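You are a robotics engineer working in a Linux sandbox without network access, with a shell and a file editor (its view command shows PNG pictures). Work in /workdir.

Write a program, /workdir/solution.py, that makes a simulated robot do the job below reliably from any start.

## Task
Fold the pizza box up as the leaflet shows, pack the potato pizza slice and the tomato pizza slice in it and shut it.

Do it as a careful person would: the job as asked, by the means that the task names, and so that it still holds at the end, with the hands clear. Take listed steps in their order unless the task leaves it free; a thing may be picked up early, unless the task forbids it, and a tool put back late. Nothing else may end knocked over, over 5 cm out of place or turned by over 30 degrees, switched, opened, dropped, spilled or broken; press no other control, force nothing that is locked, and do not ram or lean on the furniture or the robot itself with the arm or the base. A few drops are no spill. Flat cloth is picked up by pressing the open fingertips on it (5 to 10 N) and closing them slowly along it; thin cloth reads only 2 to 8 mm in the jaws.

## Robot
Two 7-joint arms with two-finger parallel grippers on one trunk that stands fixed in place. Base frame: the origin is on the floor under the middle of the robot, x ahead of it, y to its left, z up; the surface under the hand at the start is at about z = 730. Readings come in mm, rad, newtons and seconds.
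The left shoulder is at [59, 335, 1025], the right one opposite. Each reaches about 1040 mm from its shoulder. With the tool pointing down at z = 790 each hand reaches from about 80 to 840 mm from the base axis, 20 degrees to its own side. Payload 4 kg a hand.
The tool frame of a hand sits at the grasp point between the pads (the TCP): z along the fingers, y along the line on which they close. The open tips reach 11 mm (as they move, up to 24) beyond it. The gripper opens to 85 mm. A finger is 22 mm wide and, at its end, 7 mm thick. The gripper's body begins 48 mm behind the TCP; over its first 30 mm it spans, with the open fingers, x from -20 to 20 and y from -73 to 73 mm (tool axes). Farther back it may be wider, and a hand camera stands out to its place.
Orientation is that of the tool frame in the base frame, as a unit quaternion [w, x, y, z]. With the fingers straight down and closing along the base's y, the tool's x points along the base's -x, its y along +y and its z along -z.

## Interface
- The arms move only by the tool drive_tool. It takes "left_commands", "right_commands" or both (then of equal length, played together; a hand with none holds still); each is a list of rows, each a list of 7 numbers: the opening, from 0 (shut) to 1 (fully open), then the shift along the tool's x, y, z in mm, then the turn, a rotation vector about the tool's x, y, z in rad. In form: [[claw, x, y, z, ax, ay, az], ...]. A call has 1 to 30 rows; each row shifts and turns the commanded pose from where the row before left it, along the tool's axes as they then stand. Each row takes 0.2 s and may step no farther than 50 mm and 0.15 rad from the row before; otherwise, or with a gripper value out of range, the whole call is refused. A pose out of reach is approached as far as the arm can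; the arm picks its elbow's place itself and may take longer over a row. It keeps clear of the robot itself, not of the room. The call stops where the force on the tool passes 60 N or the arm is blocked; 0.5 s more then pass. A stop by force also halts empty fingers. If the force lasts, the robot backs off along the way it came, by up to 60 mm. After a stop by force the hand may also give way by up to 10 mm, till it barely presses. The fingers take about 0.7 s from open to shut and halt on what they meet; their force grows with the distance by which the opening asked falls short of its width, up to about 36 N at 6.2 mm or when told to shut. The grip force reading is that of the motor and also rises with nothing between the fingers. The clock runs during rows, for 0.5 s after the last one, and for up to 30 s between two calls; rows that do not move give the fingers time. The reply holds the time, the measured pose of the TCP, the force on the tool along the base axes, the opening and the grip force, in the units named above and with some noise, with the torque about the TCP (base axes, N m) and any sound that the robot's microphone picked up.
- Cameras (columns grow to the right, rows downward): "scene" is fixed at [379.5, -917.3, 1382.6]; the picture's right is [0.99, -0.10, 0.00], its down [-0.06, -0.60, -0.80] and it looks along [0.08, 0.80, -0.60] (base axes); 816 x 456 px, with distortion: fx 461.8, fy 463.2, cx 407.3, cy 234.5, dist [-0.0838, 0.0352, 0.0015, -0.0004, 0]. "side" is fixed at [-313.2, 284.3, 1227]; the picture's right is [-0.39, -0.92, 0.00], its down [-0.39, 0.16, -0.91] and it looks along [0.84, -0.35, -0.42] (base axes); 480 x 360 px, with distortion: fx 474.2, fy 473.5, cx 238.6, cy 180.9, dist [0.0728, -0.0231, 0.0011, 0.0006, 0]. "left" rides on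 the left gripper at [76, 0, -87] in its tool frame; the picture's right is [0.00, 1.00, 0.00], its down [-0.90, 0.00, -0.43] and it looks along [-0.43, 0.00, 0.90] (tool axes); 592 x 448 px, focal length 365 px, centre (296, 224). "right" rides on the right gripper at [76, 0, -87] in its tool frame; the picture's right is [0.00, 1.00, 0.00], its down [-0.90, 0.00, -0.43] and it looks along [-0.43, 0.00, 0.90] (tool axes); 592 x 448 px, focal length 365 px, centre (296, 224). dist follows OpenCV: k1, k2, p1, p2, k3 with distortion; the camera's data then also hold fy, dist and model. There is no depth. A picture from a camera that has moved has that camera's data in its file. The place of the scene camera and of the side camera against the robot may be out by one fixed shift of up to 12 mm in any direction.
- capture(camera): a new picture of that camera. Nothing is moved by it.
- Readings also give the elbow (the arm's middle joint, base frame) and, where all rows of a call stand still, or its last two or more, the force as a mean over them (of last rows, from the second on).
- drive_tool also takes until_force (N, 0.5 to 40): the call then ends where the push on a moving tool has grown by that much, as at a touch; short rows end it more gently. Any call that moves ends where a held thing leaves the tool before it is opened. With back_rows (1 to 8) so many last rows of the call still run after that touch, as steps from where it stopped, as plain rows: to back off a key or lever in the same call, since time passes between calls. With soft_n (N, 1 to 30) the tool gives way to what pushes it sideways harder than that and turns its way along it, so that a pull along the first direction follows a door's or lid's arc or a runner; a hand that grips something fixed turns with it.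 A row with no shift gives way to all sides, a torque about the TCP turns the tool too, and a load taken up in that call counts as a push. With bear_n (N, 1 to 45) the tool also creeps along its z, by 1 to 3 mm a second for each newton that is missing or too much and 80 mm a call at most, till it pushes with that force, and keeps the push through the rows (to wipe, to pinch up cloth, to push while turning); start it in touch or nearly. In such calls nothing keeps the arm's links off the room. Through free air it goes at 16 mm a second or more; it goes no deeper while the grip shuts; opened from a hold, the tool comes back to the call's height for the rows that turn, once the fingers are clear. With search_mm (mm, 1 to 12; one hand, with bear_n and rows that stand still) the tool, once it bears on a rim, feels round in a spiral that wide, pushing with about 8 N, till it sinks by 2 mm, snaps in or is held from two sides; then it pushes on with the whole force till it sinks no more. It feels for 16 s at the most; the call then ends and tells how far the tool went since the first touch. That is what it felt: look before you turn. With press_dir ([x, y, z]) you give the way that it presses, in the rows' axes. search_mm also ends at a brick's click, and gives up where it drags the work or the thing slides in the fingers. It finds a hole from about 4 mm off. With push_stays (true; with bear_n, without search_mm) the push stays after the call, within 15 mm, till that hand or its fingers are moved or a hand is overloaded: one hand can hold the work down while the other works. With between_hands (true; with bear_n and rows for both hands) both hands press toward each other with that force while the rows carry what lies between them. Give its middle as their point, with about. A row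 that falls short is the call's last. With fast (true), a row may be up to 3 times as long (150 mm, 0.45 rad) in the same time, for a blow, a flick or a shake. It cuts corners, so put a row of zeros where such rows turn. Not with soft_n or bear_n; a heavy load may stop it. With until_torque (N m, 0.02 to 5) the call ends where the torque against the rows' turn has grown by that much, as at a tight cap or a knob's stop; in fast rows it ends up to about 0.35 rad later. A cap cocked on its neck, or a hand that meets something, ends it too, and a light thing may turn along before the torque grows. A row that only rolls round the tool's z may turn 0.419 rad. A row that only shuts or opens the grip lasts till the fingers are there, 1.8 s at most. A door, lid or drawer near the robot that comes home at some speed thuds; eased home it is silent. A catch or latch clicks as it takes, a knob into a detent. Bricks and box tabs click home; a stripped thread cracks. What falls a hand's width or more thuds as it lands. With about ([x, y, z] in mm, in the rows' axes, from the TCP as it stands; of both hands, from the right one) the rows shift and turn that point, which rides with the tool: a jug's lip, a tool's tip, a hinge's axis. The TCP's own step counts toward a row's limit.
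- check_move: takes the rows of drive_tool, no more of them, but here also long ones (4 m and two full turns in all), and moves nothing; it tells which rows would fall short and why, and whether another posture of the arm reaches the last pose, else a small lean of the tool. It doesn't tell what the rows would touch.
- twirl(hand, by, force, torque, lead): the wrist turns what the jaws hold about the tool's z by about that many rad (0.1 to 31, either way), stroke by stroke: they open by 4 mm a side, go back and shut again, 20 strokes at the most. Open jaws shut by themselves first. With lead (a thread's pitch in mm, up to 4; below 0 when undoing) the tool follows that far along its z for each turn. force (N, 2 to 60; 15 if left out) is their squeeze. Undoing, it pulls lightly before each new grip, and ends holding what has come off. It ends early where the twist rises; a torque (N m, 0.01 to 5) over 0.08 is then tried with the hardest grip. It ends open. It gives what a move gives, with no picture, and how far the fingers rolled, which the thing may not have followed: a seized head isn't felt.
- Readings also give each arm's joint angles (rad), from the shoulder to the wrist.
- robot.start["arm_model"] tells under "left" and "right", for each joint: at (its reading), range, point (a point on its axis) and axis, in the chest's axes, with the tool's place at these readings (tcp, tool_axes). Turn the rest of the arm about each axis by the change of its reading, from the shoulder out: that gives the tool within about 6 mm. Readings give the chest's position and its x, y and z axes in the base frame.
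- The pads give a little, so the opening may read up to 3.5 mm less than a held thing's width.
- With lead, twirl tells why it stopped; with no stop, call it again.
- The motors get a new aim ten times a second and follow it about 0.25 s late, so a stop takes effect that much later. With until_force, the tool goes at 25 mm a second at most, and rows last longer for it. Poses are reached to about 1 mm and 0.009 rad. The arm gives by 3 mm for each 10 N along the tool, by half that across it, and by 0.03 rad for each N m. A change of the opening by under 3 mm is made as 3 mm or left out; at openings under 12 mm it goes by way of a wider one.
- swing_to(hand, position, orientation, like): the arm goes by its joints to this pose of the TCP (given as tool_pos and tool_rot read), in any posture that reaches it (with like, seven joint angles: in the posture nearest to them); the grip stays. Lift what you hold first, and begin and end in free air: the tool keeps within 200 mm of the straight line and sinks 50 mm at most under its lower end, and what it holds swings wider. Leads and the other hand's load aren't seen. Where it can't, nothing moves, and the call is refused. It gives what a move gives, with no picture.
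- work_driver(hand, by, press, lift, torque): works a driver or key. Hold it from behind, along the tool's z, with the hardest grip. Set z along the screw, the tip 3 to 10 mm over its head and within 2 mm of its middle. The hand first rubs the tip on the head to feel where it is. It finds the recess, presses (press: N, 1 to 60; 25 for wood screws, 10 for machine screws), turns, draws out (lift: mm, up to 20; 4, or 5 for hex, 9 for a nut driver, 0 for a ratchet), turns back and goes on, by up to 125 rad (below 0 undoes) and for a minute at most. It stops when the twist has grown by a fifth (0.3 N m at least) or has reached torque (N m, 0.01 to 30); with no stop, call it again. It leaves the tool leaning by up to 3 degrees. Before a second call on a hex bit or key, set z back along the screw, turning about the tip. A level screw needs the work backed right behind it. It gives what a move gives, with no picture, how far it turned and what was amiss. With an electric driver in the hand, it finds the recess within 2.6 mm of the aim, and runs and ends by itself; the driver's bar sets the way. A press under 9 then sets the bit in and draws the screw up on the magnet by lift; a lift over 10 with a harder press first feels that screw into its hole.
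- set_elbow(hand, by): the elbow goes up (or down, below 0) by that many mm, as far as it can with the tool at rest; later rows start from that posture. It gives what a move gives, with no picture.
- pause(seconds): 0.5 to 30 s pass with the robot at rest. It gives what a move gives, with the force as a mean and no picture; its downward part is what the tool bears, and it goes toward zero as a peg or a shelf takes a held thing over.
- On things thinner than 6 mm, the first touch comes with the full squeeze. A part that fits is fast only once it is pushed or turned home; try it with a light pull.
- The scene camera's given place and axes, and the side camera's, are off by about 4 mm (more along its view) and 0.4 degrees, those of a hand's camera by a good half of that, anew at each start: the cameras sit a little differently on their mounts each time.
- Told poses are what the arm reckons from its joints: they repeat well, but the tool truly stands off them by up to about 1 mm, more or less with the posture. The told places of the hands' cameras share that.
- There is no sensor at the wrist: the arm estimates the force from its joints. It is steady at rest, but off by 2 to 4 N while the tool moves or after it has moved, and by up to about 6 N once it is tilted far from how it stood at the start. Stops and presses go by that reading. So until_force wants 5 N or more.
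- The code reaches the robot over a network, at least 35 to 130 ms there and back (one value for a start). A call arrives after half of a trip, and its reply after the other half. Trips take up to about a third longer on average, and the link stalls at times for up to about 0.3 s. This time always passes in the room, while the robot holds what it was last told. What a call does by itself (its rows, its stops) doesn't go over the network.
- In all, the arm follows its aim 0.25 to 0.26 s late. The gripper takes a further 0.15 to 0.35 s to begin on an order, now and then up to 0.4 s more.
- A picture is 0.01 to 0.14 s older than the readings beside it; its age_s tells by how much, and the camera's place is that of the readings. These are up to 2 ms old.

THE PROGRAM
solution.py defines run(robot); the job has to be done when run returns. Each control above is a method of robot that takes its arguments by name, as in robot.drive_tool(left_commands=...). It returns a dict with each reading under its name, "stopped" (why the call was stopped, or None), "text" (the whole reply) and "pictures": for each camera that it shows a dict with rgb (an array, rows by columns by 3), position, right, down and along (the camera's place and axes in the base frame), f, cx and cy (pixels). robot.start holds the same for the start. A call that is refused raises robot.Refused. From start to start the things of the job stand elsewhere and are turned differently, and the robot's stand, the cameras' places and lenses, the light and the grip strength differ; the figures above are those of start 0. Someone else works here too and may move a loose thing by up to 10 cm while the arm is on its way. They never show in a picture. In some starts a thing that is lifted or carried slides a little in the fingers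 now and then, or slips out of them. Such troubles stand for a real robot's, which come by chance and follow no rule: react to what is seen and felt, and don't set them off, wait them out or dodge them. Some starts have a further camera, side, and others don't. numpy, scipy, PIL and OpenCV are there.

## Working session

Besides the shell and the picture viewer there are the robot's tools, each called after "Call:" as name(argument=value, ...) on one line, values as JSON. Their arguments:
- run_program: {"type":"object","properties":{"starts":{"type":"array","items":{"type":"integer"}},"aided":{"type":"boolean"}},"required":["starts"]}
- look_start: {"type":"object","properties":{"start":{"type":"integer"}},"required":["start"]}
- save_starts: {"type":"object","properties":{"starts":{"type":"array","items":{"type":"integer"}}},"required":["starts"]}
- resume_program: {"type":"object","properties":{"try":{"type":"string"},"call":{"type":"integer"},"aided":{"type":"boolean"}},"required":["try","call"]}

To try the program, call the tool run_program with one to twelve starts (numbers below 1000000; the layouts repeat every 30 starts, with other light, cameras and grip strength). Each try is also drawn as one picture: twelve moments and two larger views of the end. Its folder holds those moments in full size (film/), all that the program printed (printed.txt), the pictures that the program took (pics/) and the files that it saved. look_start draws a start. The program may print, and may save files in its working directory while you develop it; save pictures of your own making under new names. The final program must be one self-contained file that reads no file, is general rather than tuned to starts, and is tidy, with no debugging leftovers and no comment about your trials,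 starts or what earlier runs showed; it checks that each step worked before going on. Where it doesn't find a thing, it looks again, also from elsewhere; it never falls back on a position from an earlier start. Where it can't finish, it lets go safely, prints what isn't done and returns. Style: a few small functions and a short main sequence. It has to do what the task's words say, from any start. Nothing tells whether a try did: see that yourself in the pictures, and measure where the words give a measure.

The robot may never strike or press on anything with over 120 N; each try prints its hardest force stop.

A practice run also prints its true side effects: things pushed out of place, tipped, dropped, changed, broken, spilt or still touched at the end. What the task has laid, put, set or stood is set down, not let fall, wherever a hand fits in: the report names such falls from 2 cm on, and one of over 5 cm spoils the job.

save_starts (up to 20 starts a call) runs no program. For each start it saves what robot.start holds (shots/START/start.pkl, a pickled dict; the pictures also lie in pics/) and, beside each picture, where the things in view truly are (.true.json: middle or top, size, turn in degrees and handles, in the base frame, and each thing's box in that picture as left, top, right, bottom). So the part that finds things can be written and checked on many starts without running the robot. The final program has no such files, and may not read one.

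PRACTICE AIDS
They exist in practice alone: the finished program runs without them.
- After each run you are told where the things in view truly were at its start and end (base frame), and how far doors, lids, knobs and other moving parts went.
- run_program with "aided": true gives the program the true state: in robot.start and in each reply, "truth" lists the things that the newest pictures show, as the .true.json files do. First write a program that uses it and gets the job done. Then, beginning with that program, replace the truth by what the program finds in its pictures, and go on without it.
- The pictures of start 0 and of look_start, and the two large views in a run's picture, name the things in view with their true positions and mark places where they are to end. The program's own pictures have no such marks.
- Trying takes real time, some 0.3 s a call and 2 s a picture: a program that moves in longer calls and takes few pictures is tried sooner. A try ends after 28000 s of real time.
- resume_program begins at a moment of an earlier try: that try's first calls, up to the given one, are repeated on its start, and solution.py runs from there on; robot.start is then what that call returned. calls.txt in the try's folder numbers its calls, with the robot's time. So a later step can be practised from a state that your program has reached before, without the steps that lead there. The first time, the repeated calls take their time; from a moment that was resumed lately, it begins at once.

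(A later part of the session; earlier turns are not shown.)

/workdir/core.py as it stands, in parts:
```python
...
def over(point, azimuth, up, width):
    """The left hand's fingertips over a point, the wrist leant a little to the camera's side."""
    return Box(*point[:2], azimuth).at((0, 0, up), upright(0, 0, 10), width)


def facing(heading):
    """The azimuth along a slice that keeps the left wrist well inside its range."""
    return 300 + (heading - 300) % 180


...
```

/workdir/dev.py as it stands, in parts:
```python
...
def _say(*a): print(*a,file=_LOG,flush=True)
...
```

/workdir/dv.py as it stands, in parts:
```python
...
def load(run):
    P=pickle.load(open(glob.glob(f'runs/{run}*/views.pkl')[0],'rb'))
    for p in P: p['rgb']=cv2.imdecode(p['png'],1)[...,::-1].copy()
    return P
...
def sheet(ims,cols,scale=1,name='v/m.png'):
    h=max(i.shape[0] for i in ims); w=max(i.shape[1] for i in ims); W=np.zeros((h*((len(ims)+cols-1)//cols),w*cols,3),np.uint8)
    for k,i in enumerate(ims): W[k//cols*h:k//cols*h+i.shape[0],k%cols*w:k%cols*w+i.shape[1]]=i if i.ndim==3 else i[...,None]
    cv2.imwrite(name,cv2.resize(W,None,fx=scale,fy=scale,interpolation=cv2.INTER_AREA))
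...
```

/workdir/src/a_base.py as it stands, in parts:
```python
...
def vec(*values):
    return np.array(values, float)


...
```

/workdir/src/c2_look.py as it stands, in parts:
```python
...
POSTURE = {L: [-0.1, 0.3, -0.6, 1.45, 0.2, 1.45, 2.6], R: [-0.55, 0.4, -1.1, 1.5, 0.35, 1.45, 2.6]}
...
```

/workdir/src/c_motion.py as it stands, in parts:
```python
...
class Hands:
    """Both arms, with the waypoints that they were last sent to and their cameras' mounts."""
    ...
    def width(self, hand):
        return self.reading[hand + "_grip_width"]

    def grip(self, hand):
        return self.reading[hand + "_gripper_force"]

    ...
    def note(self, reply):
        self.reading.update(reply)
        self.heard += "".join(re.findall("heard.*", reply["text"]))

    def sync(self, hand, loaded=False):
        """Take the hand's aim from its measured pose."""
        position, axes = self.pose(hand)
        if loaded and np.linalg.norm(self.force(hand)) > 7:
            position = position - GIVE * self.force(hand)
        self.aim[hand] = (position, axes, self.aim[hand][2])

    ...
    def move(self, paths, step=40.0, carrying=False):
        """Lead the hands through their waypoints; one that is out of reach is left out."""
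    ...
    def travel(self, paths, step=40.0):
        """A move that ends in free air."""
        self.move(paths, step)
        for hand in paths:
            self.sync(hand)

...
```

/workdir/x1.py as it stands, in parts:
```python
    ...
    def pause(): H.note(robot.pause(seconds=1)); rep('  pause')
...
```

```bash
cd /workdir && ls runs/052_start11 && grep -n 'call 26[0-9]\|call 31[0-9]' runs/052_start11/log.txt | head; wc -l runs/052_start11/log.txt; cat runs/052_start11/printed.txt | head
```

```text
calls.txt
film
film.png
log.txt
pics
printed.txt
solution.py
state.pkl
views.pkl
226:== inspect call 267 pic 54 real 1189 at 445,-175,176 sup 177 err 1,-0,1 :: front=91/90 top=85/80 inner=95/99 back=28/27 lid=15/15 flap=59/60 s+=89/89 w+=83/82 e++=86/87 e+-=85/90 s-=89/89 w-=85/82 e-+=86/88 e--=85/90 j7 -2.1 -1.6
228:== find pic 55 call 269 0.64 pot at 650,270,28,75 err 6,-3,-8,2
270:== inspect call 313 pic 65 real 1344 at 445,-174,176 sup 240 err 1,-0,1 :: front=91/90 top=85/80 inner=95/99 back=28/27 lid=15/15 flap=59/60 s+=89/89 w+=83/82 e++=86/87 e+-=85/90 s-=90/89 w-=84/82 e-+=86/88 e--=85/90 j7 -2.0 -1.6
272:== find pic 66 call 315 0.63 tom at 484,-180,22,87 err 2,3,-5,0
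357 runs/052_start11/log.txt
Not done: the lid does not stay shut
```

```bash
cd /workdir && sed -n 226,305p runs/052_start11/log.txt | cut -c1-190
```

```text
== inspect call 267 pic 54 real 1189 at 445,-175,176 sup 177 err 1,-0,1 :: front=91/90 top=85/80 inner=95/99 back=28/27 lid=15/15 flap=59/60 s+=89/89 w+=83/82 e++=86/87 e+-=85/90 s-=89/89 w-
[545] from_near:1 L(-179,-462,189) w68.0 | 1,-0,1
== find pic 55 call 269 0.64 pot at 650,270,28,75 err 6,-3,-8,2
[550] pick:3 L(-177,-456,55) w68.0 | 1,-0,1
== find pic 56 call 271 0.58 pot at 650,268,28,75 err 8,-3,-8,2
[553] pick:8 L(-177,-455,14) w68.0 | 1,-0,1
[555] pick:9 L(-177,-455,14) w52.5 g0.3 | 1,-0,1
   ! stopped in row 3 (left hand): the held thing left the tool
[558] pick:12 L(-177,-455,15) w49.1 g1.4 | 1,-0,1
   ! stopped in row 3 (left hand): the held thing left the tool
   ! stopped in row 1 (left hand): the held thing left the tool
[562] pick:12 L(-177,-455,15) w46.0 g1.6 | 1,-0,1
   ! stopped in row 3 (left hand): the held thing left the tool
   ! stopped in row 1 (left hand): the held thing left the tool
   ! stopped in row 1 (left hand): the held thing left the tool
[567] pick:12 L(-177,-455,15) w43.3 g1.7 | 1,-0,1
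[568] pick:13 L(-176,-454,77) w42.8 g1.9 | 1,-0,1
[573] carry:5 L(37,1,74) e(2,-2,-2) F(2,0,-0) w42.8 g1.8 | 1,-0,1
== watch same
[575] set_down:6 L(34,4,30) w42.8 g1.7 | 1,-0,1
[576] set_down:6 L(35,4,17) w42.8 g2.0 | 1,-0,1
[577] set_down:6 L(35,4,12) w42.8 g2.4 | 1,-0,1
[580] set_down:8 L(34,4,131) w56.7 g0.1 | 1,-0,1
[582] go_to_vie:10 L(-0,-110,199) R(0,200,370) | 1,-0,1
== inspect call 292 pic 59 real 1270 at 445,-175,176 sup 235 err 1,-1,1 :: front=91/90 top=85/80 inner=95/99 back=28/27 lid=14/15 flap=59/60 s+=89/89 w+=83/82 e++=86/87 e+-=85/90 s-=90/89 w-
[583] from_near:1 L(35,3,189) w68.0 | 1,-1,1
== find pic 60 call 294 0.54 pot at 408,-173,22,90 err 5,-2,-5,4
[590] from_near:1 L(-96,-489,189) w68.0 | 1,-1,1
== find pic 61 call 296 0.43 tom at 568,302,34,246 err 2,-1,-2,-2
[596] pick:3 L(-94,-483,60) w68.0 | 1,-1,1
== find pic 62 call 298 0.62 tom at 572,302,34,69 err 0,2,-2,1
[599] pick:8 L(-97,-483,21) w68.0 | 1,-1,1
[601] pick:9 L(-97,-483,22) w52.5 g0.0 | 1,-1,1
   ! stopped in row 3 (left hand): the held thing left the tool
[603] pick:12 L(-97,-483,21) w49.1 g0.8 | 1,-1,1
[605] pick:12 L(-97,-483,21) w44.7 g3.3 | 1,-1,1
[606] pick:13 L(-97,-484,76) w44.7 g3.5 | 1,-1,1
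[611] carry:5 L(-35,4,76) w44.7 g3.5 | 1,-1,1
== watch same
[613] set_down:6 L(-36,2,29) w44.7 g3.3 | 1,-1,1
[614] set_down:6 L(-36,2,17) w44.7 g3.5 | 1,-1,1
[615] set_down:6 L(-36,2,12) w44.7 g3.4 | 1,-1,1
[618] set_down:8 L(-35,2,130) w57.5 g0.0 | 1,-1,1
[620] go_to_vie:10 L(-0,-111,200) R(0,200,370) | 1,-1,1
== inspect call 313 pic 65 real 1344 at 445,-174,176 sup 240 err 1,-0,1 :: front=91/90 top=85/80 inner=95/99 back=28/27 lid=15/15 flap=59/60 s+=89/89 w+=83/82 e++=86/87 e+-=85/90 s-=90/89 w-
[621] from_near:1 L(-36,4,189) w68.0 | 1,-0,1
== find pic 66 call 315 0.63 tom at 484,-180,22,87 err 2,3,-5,0
[629] shut_lid:18 L(0,-115,37) w39.9 R(-1,280,107) | 1,-0,1
[630] shut_lid:21 L(0,-103,37) w39.9 R(0,265,124) | 1,-0,1
[638] shut_lid:23 R(-0,46,81) | 1,-0,1 e++=90 back=90 lid=58 w-=87 w+=87
[641] shut_lid:25 R(-0,67,57) w76.4 | 1,-0,-0
[642] shut_lid:27 R(-0,66,55) w73.9 | 1,-0,-0 lid=63
[644] shut_lid:28 L(-0,-135,100) w39.9 | 1,-0,-0
[647] shut_lid:29 L(-0,-85,88) w39.9 | 1,-0,-0 flap=99
[647] shut_lid:31 L(0,-87,77) w39.9 R(-0,66,53) e(-0,1,2) F(-2,1,3) w74.3 | 1,-0,-0 lid=65
[649] shut_lid:31 L(0,-90,65) w39.9 R(-1,65,52) e(-1,1,2) F(-0,3,5) w72.5 | 1,-0,-0 lid=69
[650] shut_lid:31 L(0,-90,59) w39.9 R(-1,65,51) e(-1,2,3) F(-1,3,6) w72.9 | 1,-0,-0 lid=71
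[650] shut_lid:31 L(0,-90,55) w39.9 R(-1,65,51) e(-1,2,3) F(-1,2,7) w72.9 | 1,-0,-0
[653] shut_lid:32 L(-0,-115,110) e(-0,-5,-1) F(3,-5,-2) w39.9 | -0,2,-0 back=85 lid=74 flap=18
   ! stopped in row 1 (right hand): the held thing left the tool
[655] shut_lid:33 R(-1,63,44) w67.2 | 1,1,-0 back=90 lid=83 flap=0
[656] shut_lid:34 L(-0,-64,76) w39.9 | 1,-0,-0
[658] shut_lid:35 L(-1,-65,59) e(-1,0,9) F(4,0,14) w41.2 g2.6 | 1,-0,-0 lid=90 flap=-27
[660] shut_lid:36 R(0,86,134) w80.0 | 1,1,-0 flap=-34
[662] shut_lid:37 L(-1,-66,126) w39.9 | 1,-0,-0 back=86 lid=81 flap=-6
[666] go_to_vie:10 L(0,-110,199) R(-1,201,370) | 1,-0,-0 lid=78
== inspect call 337 pic 68 real 1455 at 445,-175,177 sup 79 err 1,-1,-1 :: front=92/90 top=85/80 inner=95/99 back=87/86 lid=77/77 flap=59/-6 s+=88/89 w+=78/87 e++=85/89 e+-=84/90 s-=92/89 w-
[672] shut_lid:18 L(1,-116,38) w39.9 R(1,-48,122) | 2,10,0 back=90 lid=87 flap=32
[673] shut_lid:21 L(0,-103,38) w39.9 R(1,-52,99) | 1,23,0
[685] shut_lid:23 R(-0,44,78) | 1,23,0
[688] shut_lid:25 R(-2,71,58) e(-2,3,1) F(-1,6,5) w79.6 | 1,12,0 top=78 flap=46
[689] shut_lid:27 R(-1,69,55) e(-1,3,1) F(-0,4,3) w79.6 | 1,12,0 lid=85 flap=48
[691] shut_lid:28 L(-0,-134,100) w39.9 | 1,7,0 lid=69 flap=7
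[695] shut_lid:29 L(-0,-86,90) w39.9 | 1,7,0 lid=76 flap=-37
[696] shut_lid:31 L(-0,-89,78) w39.9 R(-1,67,53) w79.6 | 1,7,0 back=88 lid=81 flap=-40
[697] shut_lid:31 L(0,-90,67) w39.9 R(-1,66,51) w77.9 | 1,7,0 lid=84 flap=-50
[699] shut_lid:31 L(0,-91,60) w39.9 R(-1,65,50) w76.4 | 1,6,0 back=90 lid=86 flap=-54
[700] shut_lid:31 L(0,-91,56) w39.9 R(-1,65,49) w76.4 | 1,6,0
[702] shut_lid:32 L(0,-111,110) w39.9 | 1,4,0 lid=78 flap=-36
[703] shut_lid:33 R(-1,63,46) w72.0 | 1,1,0 inner=101 lid=84 flap=-8
```

```bash
cd /workdir && sed -n '/call 266/,$p' runs/052_start2/log.txt | cut -c1-190; ls runs/052_start11/film
```

```text
== inspect call 266 pic 55 real 1162 at 433,-213,175 sup 205 err 0,-1,0 :: front=91/89 top=85/84 inner=95/95 back=28/28 lid=16/15 flap=59/59 s+=89/89 w+=82/82 e++=86/87 e+-=85/90 s-=89/89 w-
[529] from_near:1 L(-34,2,189) w68.9 | 0,-1,0
== find pic 56 call 268 0.68 tom at 466,-221,22,84 err 2,-1,-5,-1
[537] shut_lid:18 L(-1,-115,38) w39.7 R(-2,278,109) e(-2,-1,1) F(-0,-2,-0) | 0,-1,0
[538] shut_lid:21 L(-0,-103,37) w39.7 R(0,264,124) | 0,0,0
[546] shut_lid:23 R(-1,46,79) | 0,0,0 e++=90 back=90 lid=60 w-=87 w+=87
[549] shut_lid:25 R(-1,68,55) w75.9 | 0,0,0
[550] shut_lid:27 R(-1,67,53) w73.7 | -1,-1,0 lid=65
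[552] shut_lid:28 L(0,-135,100) w39.7 | -1,-1,0
[554] shut_lid:29 L(0,-86,89) w39.7 | 0,0,0 flap=99
[555] shut_lid:31 L(0,-88,77) w40.0 R(-1,66,51) w73.7 | 0,0,0 lid=70
[556] shut_lid:31 L(0,-90,66) w39.7 R(-1,66,49) w73.7 | 0,0,0 lid=75 flap=96
[557] shut_lid:31 L(0,-90,58) w39.7 R(-1,65,48) w71.3 | 0,0,0 lid=77
[558] shut_lid:31 L(0,-90,56) w39.7 R(-1,65,48) e(-1,2,1) F(0,0,4) w71.6 | 0,0,0
[560] shut_lid:32 L(-0,-110,111) w39.7 | 0,0,0
[561] shut_lid:33 R(-1,64,45) w68.9 | 0,0,0 back=88 lid=85 flap=92
[562] shut_lid:34 L(1,-64,75) w39.7 | 0,0,0 lid=87
[565] shut_lid:35 L(-1,-66,52) w39.7 | 0,0,0 top=83 lid=94 flap=86
[567] shut_lid:36 R(-1,87,132) w80.5 | 0,0,0
[569] shut_lid:37 L(-1,-66,125) w39.7 | 0,0,0
[572] go_to_vie:10 L(-0,-110,200) R(1,199,371) | 0,0,0
== inspect call 289 pic 58 real 1261 at 434,-213,176 sup 90 err 1,0,-1 :: front=92/90 top=85/83 inner=95/96 back=89/88 lid=85/94 flap=67/86 s+=89/90 w+=82/88 e++=86/90 e+-=87/90 s-=91/90 w-=
END s-=90 s+=90 e--=90 e+-=90 e-+=90 e++=90 front=90 top=83 inner=96 back=88 lid=94 w-=88 w+=88 flap=86
00_0s.png
01_46s.png
02_81s.png
03_104s.png
04_130s.png
05_195s.png
06_248s.png
07_353s.png
08_437s.png
09_550s.png
10_754s.png
11_822s.png
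```

```bash
cd /workdir && sed -n 305,357p runs/052_start11/log.txt | cut -c1-170; python3 - <<'E'
from dv import *
P=load('052_start11')
for i in (55,56,57,58,59,60,62,65,66,67,68,69,70,71,72,73,74):
    if i<len(P):
        T=P[i]['truth']
        print(i,P[i]['by'],[ (k[:3],T[k]) for k in T if 'slice' in k][0 if i<61 else 0])
print([ (k,P[-1]['truth'][k]) for k in P[-1]['truth'] if 'slice' in k])
E
```

```text
[703] shut_lid:33 R(-1,63,46) w72.0 | 1,1,0 inner=101 lid=84 flap=-8
[704] shut_lid:34 L(-1,-64,76) w39.9 | 1,1,0
   ! stopped in row 5 (right hand): the held thing left the tool
[708] shut_lid:35 L(-0,-65,59) e(-0,0,8) F(6,-3,14) w41.2 g2.9 | 1,1,0 lid=89 flap=-30
[710] shut_lid:36 R(-1,87,132) w80.4 | 1,1,0 flap=-34
   ! stopped in row 3 (left hand): the held thing left the tool
[712] shut_lid:37 L(-0,-65,125) w39.9 | 1,1,0 back=86 lid=81 flap=-7
[715] go_to_vie:10 L(1,-110,200) R(-0,200,370) | 1,1,0 lid=78
== inspect call 360 pic 70 real 1577 at 445,-177,178 sup 81 err 1,-1,-1 :: front=92/90 top=85/78 inner=95/101 back=86/86 lid=79/78 flap=59/-7 s+=87/89 w+=76/87 e++=85/89 
[722] shut_lid:18 L(-0,-115,38) w39.9 R(2,-46,121) e(2,-1,1) F(-1,-1,-1) | 2,11,-1 back=90 lid=88 flap=30
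[723] shut_lid:21 L(0,-103,37) w39.9 R(1,-51,98) | 2,21,0 flap=34
[735] shut_lid:23 R(0,47,80) | 2,21,0
[739] shut_lid:25 R(-1,73,58) e(-1,5,1) F(-3,5,3) w80.4 | 1,13,0 lid=86 flap=45
[740] shut_lid:27 R(-1,72,56) e(-1,5,1) F(-3,3,2) w79.6 | 1,11,0 flap=48
[741] shut_lid:28 L(1,-136,99) w39.9 | 2,8,0 top=76 lid=72 flap=7
[745] shut_lid:29 L(-2,-89,89) e(-2,-5,0) F(2,-9,4) w39.9 | 1,7,0 back=85 flap=12
[746] shut_lid:31 L(-1,-92,77) e(-1,-5,-0) F(1,-7,2) w39.9 R(-1,72,57) e(-1,6,4) F(1,11,9) w77.9 | 1,7,0 flap=22
[747] shut_lid:31 L(-1,-94,65) e(-1,-5,-2) F(1,-10,0) w39.9 R(-1,71,56) e(-1,6,5) F(-0,12,13) w77.3 | 1,7,0 lid=75 flap=28
[748] shut_lid:31 L(-1,-96,57) e(-1,-6,-2) F(1,-11,0) w39.9 R(-1,70,56) e(-1,6,7) F(1,11,15) w75.2 | 1,7,0
[750] shut_lid:31 L(-1,-96,53) e(-1,-6,-3) F(1,-10,-1) w39.9 R(-1,70,56) e(-1,6,8) F(2,10,17) w76.0 | 1,7,0 lid=77 flap=31
[753] shut_lid:32 L(0,-111,110) w39.9 | 2,4,0 back=90 flap=-31
[754] shut_lid:33 R(1,63,48) e(1,0,3) F(-2,1,4) w71.6 | 3,3,0 lid=83 flap=-6
   ! stopped in row 3 (right hand): the held thing left the tool
[758] shut_lid:34 L(0,-64,76) w39.9 | 3,2,0 lid=85
[760] shut_lid:35 L(-0,-65,59) e(-0,0,8) F(4,0,15) w41.2 g2.6 | 3,2,0 lid=89 flap=-33
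[762] shut_lid:36 R(0,87,133) w80.8 | 3,2,0 flap=-38
   ! stopped in row 3 (left hand): the held thing left the tool
[765] shut_lid:37 L(-1,-65,126) w39.9 | 3,1,0 back=86 lid=81 flap=-6
[768] go_to_vie:10 L(-0,-110,199) R(0,199,370) | 3,1,0
== inspect call 383 pic 72 real 1703 at 444,-178,179 sup 80 err 2,-0,-1 :: front=92/90 top=85/76 inner=95/102 back=86/86 lid=80/79 flap=59/-6 s+=87/89 w+=76/88 e++=85/89 
[774] shut_lid:18 L(0,-116,38) w39.9 R(2,-48,114) e(2,0,-1) F(-2,1,-1) | 2,9,-1 back=90 lid=87 flap=34
[775] shut_lid:21 L(1,-103,37) w39.9 R(1,-53,95) | 2,19,-0 flap=36
[786] shut_lid:23 R(-0,46,78) | 2,20,-0
[790] shut_lid:25 R(-2,73,57) e(-1,5,-0) F(-1,4,3) w80.4 | 2,12,-0 inner=104 lid=85 flap=48
[791] shut_lid:27 R(-2,72,54) e(-2,5,-1) F(-2,5,2) w80.0 | 2,11,-0
[792] shut_lid:28 L(-0,-135,100) w39.9 | 3,8,-0 lid=73 flap=7
[796] shut_lid:29 L(-0,-85,90) w39.9 | 3,7,-0 back=87 lid=78 flap=-37
[798] shut_lid:31 L(0,-87,78) w39.9 R(-0,68,52) e(-0,2,-0) F(-4,3,2) w77.9 | 3,7,-0 back=89 lid=80 flap=-47
[798] shut_lid:31 L(0,-90,67) w39.9 R(-1,67,51) e(-1,2,-0) F(-2,3,3) w78.3 | 3,7,-0 lid=83 flap=-51
[800] shut_lid:31 L(0,-90,60) w39.9 R(-1,67,49) e(-1,3,-0) F(-0,4,3) w76.9 | 3,6,-0 lid=86 flap=-56
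[801] shut_lid:31 L(0,-90,57) w39.9 R(-1,67,48) e(-1,3,-0) F(-2,3,3) w76.4 | 3,6,-0 flap=-58
[803] shut_lid:32 L(1,-110,110) w39.9 | 3,3,-0 lid=78 flap=-39
[805] shut_lid:33 R(-0,64,46) w72.5 | 4,2,-0 lid=85 flap=-9
[806] shut_lid:34 L(0,-65,76) w39.9 | 4,1,-0
   ! stopped in row 5 (right hand): the held thing left the tool
[810] shut_lid:35 L(-1,-64,59) e(-1,1,8) F(3,1,15) w40.7 g1.5 | 4,1,-0 lid=89 flap=-38
[812] shut_lid:36 R(0,86,133) w80.4 | 4,1,-0 flap=-41
[814] shut_lid:37 L(0,-65,125) w39.9 | 4,1,1 back=86 lid=81 flap=-9
[817] go_to_vie:10 L(-1,-110,200) R(1,199,371) | 4,1,1 lid=79
== inspect call 405 pic 74 real 1825 at 442,-178,180 sup 80 err 2,0,-0 :: front=92/90 top=85/75 inner=95/104 back=87/86 lid=79/79 flap=59/-9 s+=87/89 w+=76/88 e++=85/89 e
[820] back_off:8 L(-5,-111,260) | 2,0,-0
[822] back_off:8 R(3,199,430) | 2,0,-0
END s-=89 s+=89 e--=90 e+-=90 e-+=89 e++=89 front=90 top=75 inner=104 back=86 lid=79 w-=88 w+=88 flap=-9
55 pick ('pot', {'name': 'potato pizza slice', 'centre': [655.0, 275.0, 754.0], 'size': [52.0, 130.0, 24.0], 'yaw': 163.0, 'tilt': 0, 'foot_top_z': [742.0, 766.0]})
56 watch ('pot', {'name': 'potato pizza slice', 'centre': [408.0, -166.0, 813.0], 'size': [52.0, 130.0, 24.0], 'yaw': 176.0, 'tilt': 0, 'foot_top_z': [801.0, 825.0]})
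57 inspect ('pot', {'name': 'potato pizza slice', 'centre': [410.0, -168.0, 745.0], 'size': [52.0, 130.0, 24.0], 'yaw': 176.0, 'tilt': 0, 'foot_top_z': [733.0, 757.0]})
58 inspect ('pot', {'name': 'potato pizza slice', 'centre': [410.0, -168.0, 745.0], 'size': [52.0, 130.0, 24.0], 'yaw': 176.0, 'tilt': 0, 'foot_top_z': [733.0, 757.0]})
59 from_near ('pot', {'name': 'potato pizza slice', 'centre': [410.0, -168.0, 745.0], 'size': [52.0, 130.0, 24.0], 'yaw': 176.0, 'tilt': 0, 'foot_top_z': [733.0, 757.0]})
60 from_near ('pot', {'name': 'potato pizza slice', 'centre': [410.0, -168.0, 745.0], 'size': [52.0, 130.0, 24.0], 'yaw': 176.0, 'tilt': 0, 'foot_top_z': [733.0, 757.0]})
62 watch ('pot', {'name': 'potato pizza slice', 'centre': [410.0, -168.0, 745.0], 'size': [52.0, 130.0, 24.0], 'yaw': 176.0, 'tilt': 0, 'foot_top_z': [733.0, 757.0]})
65 from_near ('pot', {'name': 'potato pizza slice', 'centre': [410.0, -168.0, 745.0], 'size': [52.0, 130.0, 24.0], 'yaw': 176.0, 'tilt': 0, 'foot_top_z': [733.0, 757.0]})
66 inspect ('pot', {'name': 'potato pizza slice', 'centre': [411.0, -169.0, 745.0], 'size': [52.0, 130.0, 24.0], 'yaw': 176.0, 'tilt': 0, 'foot_top_z': [733.0, 757.0]})
67 inspect ('pot', {'name': 'potato pizza slice', 'centre': [411.0, -169.0, 745.0], 'size': [52.0, 130.0, 24.0], 'yaw': 176.0, 'tilt': 0, 'foot_top_z': [733.0, 757.0]})
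68 inspect ('pot', {'name': 'potato pizza slice', 'centre': [410.0, -171.0, 745.0], 'size': [52.0, 130.0, 24.0], 'yaw': 177.0, 'tilt': 0, 'foot_top_z': [733.0, 757.0]})
69 inspect ('pot', {'name': 'potato pizza slice', 'centre': [410.0, -171.0, 745.0], 'size': [52.0, 130.0, 24.0], 'yaw': 177.0, 'tilt': 0, 'foot_top_z': [733.0, 757.0]})
70 inspect ('pot', {'name': 'potato pizza slice', 'centre': [409.0, -172.0, 745.0], 'size': [52.0, 130.0, 24.0], 'yaw': 178.0, 'tilt': 0, 'foot_top_z': [733.0, 757.0]})
71 inspect ('pot', {'name': 'potato pizza slice', 'centre': [409.0, -172.0, 745.0], 'size': [52.0, 130.0, 24.0], 'yaw': 178.0, 'tilt': 0, 'foot_top_z': [733.0, 757.0]})
72 inspect ('pot', {'name': 'potato pizza slice', 'centre': [407.0, -173.0, 745.0], 'size': [52.0, 130.0, 24.0], 'yaw': 179.0, 'tilt': 0, 'foot_top_z': [733.0, 757.0]})
73 inspect ('pot', {'name': 'potato pizza slice', 'centre': [407.0, -173.0, 745.0], 'size': [52.0, 130.0, 24.0], 'yaw': 179.0, 'tilt': 0, 'foot_top_z': [733.0, 757.0]})
[('potato pizza slice', {'name': 'potato pizza slice', 'centre': [407.0, -173.0, 745.0], 'size': [52.0, 130.0, 24.0], 'yaw': 179.0, 'tilt': 0, 'foot_top_z': [733.0, 757.0]}), ('tomato pizza slice', {'name': 'tomato pizza slice', 'centre': [478.0, -180.0, 745.0], 'size': [52.0, 130.0, 24.0], 'yaw': 180.0, 'tilt': 0, 'foot_top_z': [733.0, 757.0]})]
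```

```bash
cd /workdir && python3 - <<'E'
from dv import *
P=load('052_start11')
ims=[P[i]['rgb'][...,::-1] for i in (55,56,60,66,67,68)]
sheet(ims,3,0.85)
E
```

```text
(no output)
```

View /workdir/v/m.png

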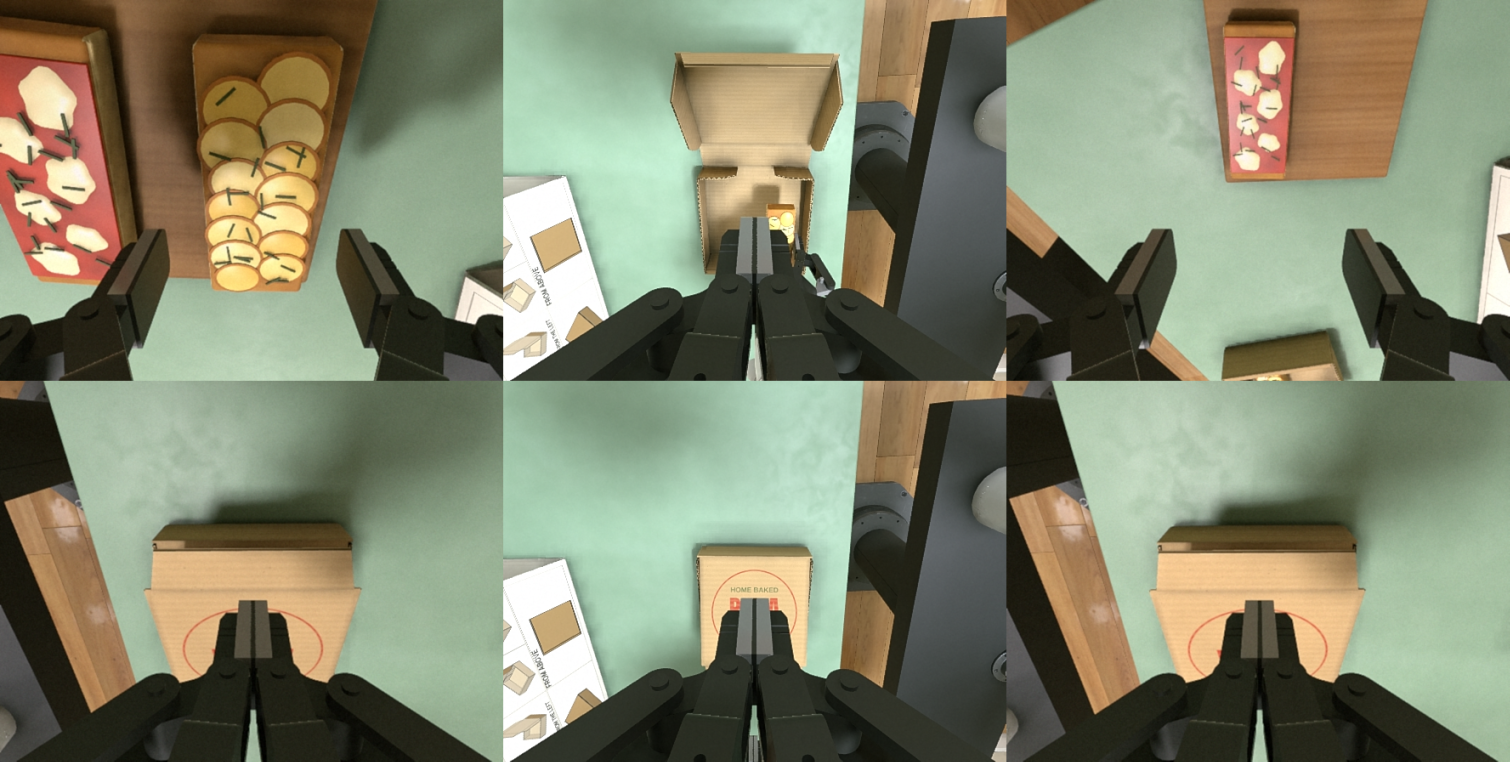

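```bash
cd /workdir && for d in runs/04[4-9]* runs/05*; do if grep -q 'pick' $d/log.txt 2>/dev/null; then echo "## $d"; grep -E 'pick|left the tool|set_down' $d/log.txt | grep -E ' g[0-9]|left the' | sed -E 's/\|.*//; s/   ! stopped in row ([0-9]+).*/!\1/' | tr '\n' ' ' | sed -E 's/\[[0-9]+\] //g; s/L\(-?[0-9]+,-?[0-9]+,/z(/g' | cut -c1-1100; echo; fi; done
```

```text
## runs/048_start1
pick:9 z(21) w45.3 g3.5  pick:11 z(76) w45.3 g3.1  set_down:6 z(31) w45.3 g3.4  set_down:6 z(17) w45.3 g3.4  set_down:6 z(12) w45.3 g3.0  set_down:8 z(130) w56.7 g0.1  pick:9 z(15) w45.3 g3.0  pick:11 z(76) w45.3 g3.2  set_down:6 z(31) w45.3 g3.2  set_down:6 z(17) w45.3 g3.1  set_down:6 z(12) w45.3 g3.2  set_down:8 z(130) w57.3 g0.1  

## runs/048_start13
pick:9 z(15) w45.5 g2.4  pick:11 z(76) w45.5 g2.3  set_down:6 z(32) w45.5 g2.8  set_down:6 z(17) w45.5 g3.0  set_down:6 z(13) w45.5 g3.0  set_down:8 z(131) w57.6 g0.0  !6 !1 pick:9 z(21) w46.1 g1.3  pick:11 z(76) w46.1 g1.7  set_down:6 z(32) w46.1 g1.3  set_down:6 z(17) w46.1 g1.6  set_down:6 z(12) w46.1 g1.6  set_down:8 z(131) w57.2 g0.0  

## runs/048_start2
pick:9 z(21) w46.7 g2.1  !5 pick:11 z(76) w45.6 g0.1  pick:9 z(15) w46.4 g1.4  pick:11 z(76) w46.4 g1.4  set_down:6 z(31) w46.4 g1.9  set_down:6 z(16) w46.4 g1.5  set_down:6 z(11) w46.4 g1.6  set_down:8 z(130) w57.2 g0.1  !6 pick:9 z(22) w46.7 g1.9  pick:11 z(76) w46.4 g1.6  set_down:6 z(31) w46.4 g1.7  set_down:6 z(17) w46.4 g2.1  set_down:6 z(14) e(-0,1,2) F(-1,-2,5) w46.7 g2.5  set_down:8 z(130) w56.7 g0.1  

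## runs/048_start20
pick:9 z(20) w45.2 g5.0  pick:11 z(75) w45.2 g4.5  set_down:6 z(31) w45.2 g4.5  set_down:6 z(16) w45.2 g4.4  set_down:6 z(12) w45.2 g4.9  set_down:8 z(130) w56.8 g0.0  pick:9 z(22) w44.5 g3.9  pick:11 z(77) w44.5 g3.9  set_down:6 z(32) w44.5 g3.7  set_down:6 z(17) w44.5 g4.1  set_down:6 z(13) w44.5 g4.8  set_down:8 z(130) w57.2 g0.2  

## runs/052_start11
!2    ! heard: click, click stopped in row 3 (left hand): the held thing left the tool pick:9 z(14) w52.5 g0.3  !3 pick:12 z(15) w49.1 g1.4  !3 !1 pick:12 z(15) w46.0 g1.6  !3 !1 !1 pick:12 z(15) w43.3 g1.7  pick:13 z(77) w42.8 g1.9  set_down:6 z(30) w42.8 g1.7  set_down:6 z(17) w42.8 g2.0  set_down:6 z(12) w42.8 g2.4  set_down:8 z(131) w56.7 g0.1  pick:9 z(22) w52.5 g0.0  !3 pick:12 z(21) w49.1 g0.8  pick:12 z(21) w44.7 g3.3  pick:13 z(76) w44.7 g3.5  set_down:6 z(29) w44.7 g3.3  set_down:6 z(17) w44.7 g3.5  set_down:6 z(12) w44.7 g3.4  set_down:8 z(130) w57.5 g0.0  !1 !5 !3 !3 !3 !5 

## runs/052_start2
!7    ! heard: click, click stopped in row 3 (left hand): the held thing left the tool pick:9 z(22) w52.1 g0.8  !3 pick:12 z(21) w49.1 g0.9  !3 pick:12 z(22) w45.9 g2.3  pick:13 z(76) w45.9 g1.4  set_down:6 z(30) w45.9 g1.7  set_down:6 z(17) w45.9 g2.0  !1 set_down:6 z(13) w46.4 g2.6  set_down:8 z(130) w57.2 g0.1  pick:9 z(21) w52.4 g0.5  pick:12 z(21) w48.1 g1.1  pick:12 z(21) w46.4 g2.2  pick:13 z(77) w46.4 g2.8  set_down:6 z(31) w46.4 g2.5  set_down:6 z(17) w46.4 g2.1  set_down:6 z(12) w46.4 g2.1  set_down:8 z(131) w57.2 g0.1  
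```

```bash
cd /workdir && sed -n 266,296p runs/052_start11/calls.txt | cut -c1-200; cat shots/0/pics/000_scene.true.json 2>/dev/null | python3 -c "
import json,sys
d=json.load(sys.stdin)
for t in (d if isinstance(d,list) else d.get('things',d)):
    if 'slice' in str(t): print(t)
" 2>/dev/null | cut -c1-400
```

```text
266 541.1 s capture
267 541.3 s capture
268 544.9 s drive_tool
269 545.0 s capture
270 549.8 s drive_tool
271 550.0 s capture
272 553.3 s drive_tool
273 554.8 s drive_tool
274 556.6 s drive_tool
275 558.0 s drive_tool
276 559.8 s drive_tool
277 560.9 s drive_tool
278 561.7 s drive_tool
279 563.5 s drive_tool
280 564.8 s drive_tool
281 565.8 s drive_tool
282 566.6 s drive_tool
283 568.3 s drive_tool
284 573.1 s drive_tool
285 573.2 s capture
286 575.2 s drive_tool
287 576.3 s drive_tool
288 577.1 s drive_tool
289 580.1 s drive_tool
290 581.5 s drive_tool
291 581.6 s capture
292 581.8 s capture
293 583.2 s drive_tool
294 583.3 s capture
295 589.8 s drive_tool
296 589.9 s capture
{'name': 'potato pizza slice', 'centre': [396.0, 178.0, 754.0], 'size': [52.0, 130.0, 24.0], 'yaw': -45.0, 'tilt': 0, 'foot_top_z': [742.0, 766.0], 'box': [345, 162, 392, 193]}
{'name': 'tomato pizza slice', 'centre': [457.0, 112.0, 754.0], 'size': [52.0, 130.0, 24.0], 'yaw': -50.0, 'tilt': 0, 'foot_top_z': [742.0, 766.0], 'box': [368, 173, 417, 205]}
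```

```bash
cd /workdir && cat > x3.py <<'E'
import json as _js
def _which(robot):
    t={q['name']:q for q in robot.start['truth']}['potato pizza slice']
    best=None
    for s in range(30):
        d=_js.load(open(f'/workdir/shots/{s}/pics/000_scene.true.json'))
        q=[q for q in (d if isinstance(d,list) else d['things']) if q['name']=='potato pizza slice'][0]
        e=np.linalg.norm(np.subtract(q['centre'],t['centre']))
        if best is None or e<best[0]: best=(e,s)
    return best[1]
PLAN={11:(15,[52,48.5,45.3,42.1]),2:(21,[52,48.5,45.3,42.1]),1:(21,[52,48.5,45.3,42.1,38.9]),13:(21,[52,48.5,45.3,42.1,38.9,35.7]),20:(15,[52,48.5,45.3,42.1]),3:(15,[52,48.5]),5:(21,[52,48.5]),9:(15,[43])}
def _run(robot):
    H=Hands(robot); s=_which(robot); z,ws=PLAN[s]; _say('start',s,z,ws)
    t=_T['potato pizza slice']; p=vec(*t['centre'][:2],34,t['yaw']+90); az=facing(p[3])
    pos=vec(470,200,1056)
    H.note(robot.swing_to(hand=L,position=pos.tolist(),orientation=[0,0,1,0],like=POSTURE[L])); H.sync(L)
    H.travel({L:[over((470,200),a,300,68) for a in np.linspace(180+360,az,4)[1:]]})
    at=partial(over,p,az)
    H.travel({L:[at(190,68),at(60,68)]})
    H.move({L:[at(46,68),at(z,68)]},12)
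    H.move({L:[at(z,w) for w in (62,56)]})
    def st(tag):
        r=H.reading; _say(f"  {tag} w{H.width(L):.1f} g{H.grip(L):.1f}",_T['potato pizza slice']['centre'],_T['potato pizza slice']['size'],_T['potato pizza slice']['tilt'])
    for w in ws:
        r=robot.drive_tool(left_commands=[[w/85,0,0,0,0,0,0]]*3); H.note(r); st(f'ask {w}')
        H.note(robot.pause(seconds=1)); st('   pause')
        H.aim[L]=(*H.aim[L][:2],w)
    H.travel({L:[at(34,w),at(76,w)]},15); st('lifted')
    H.note(robot.pause(seconds=2)); st('   pause')
    H.move({L:[at(z,w)]},8); st('down')
    H.travel({L:[at(z,57)]*3+[at(130,57)]},20); st('end')
E
./build x3.py; python3 - <<'E'
import json
d=json.load(open('/workdir/shots/0/pics/000_scene.true.json')); print(type(d), list(d)[:3] if isinstance(d,dict) else '')
E
```

```text
1225 core.py
<class 'dict'> ['time_s', 'things']
```

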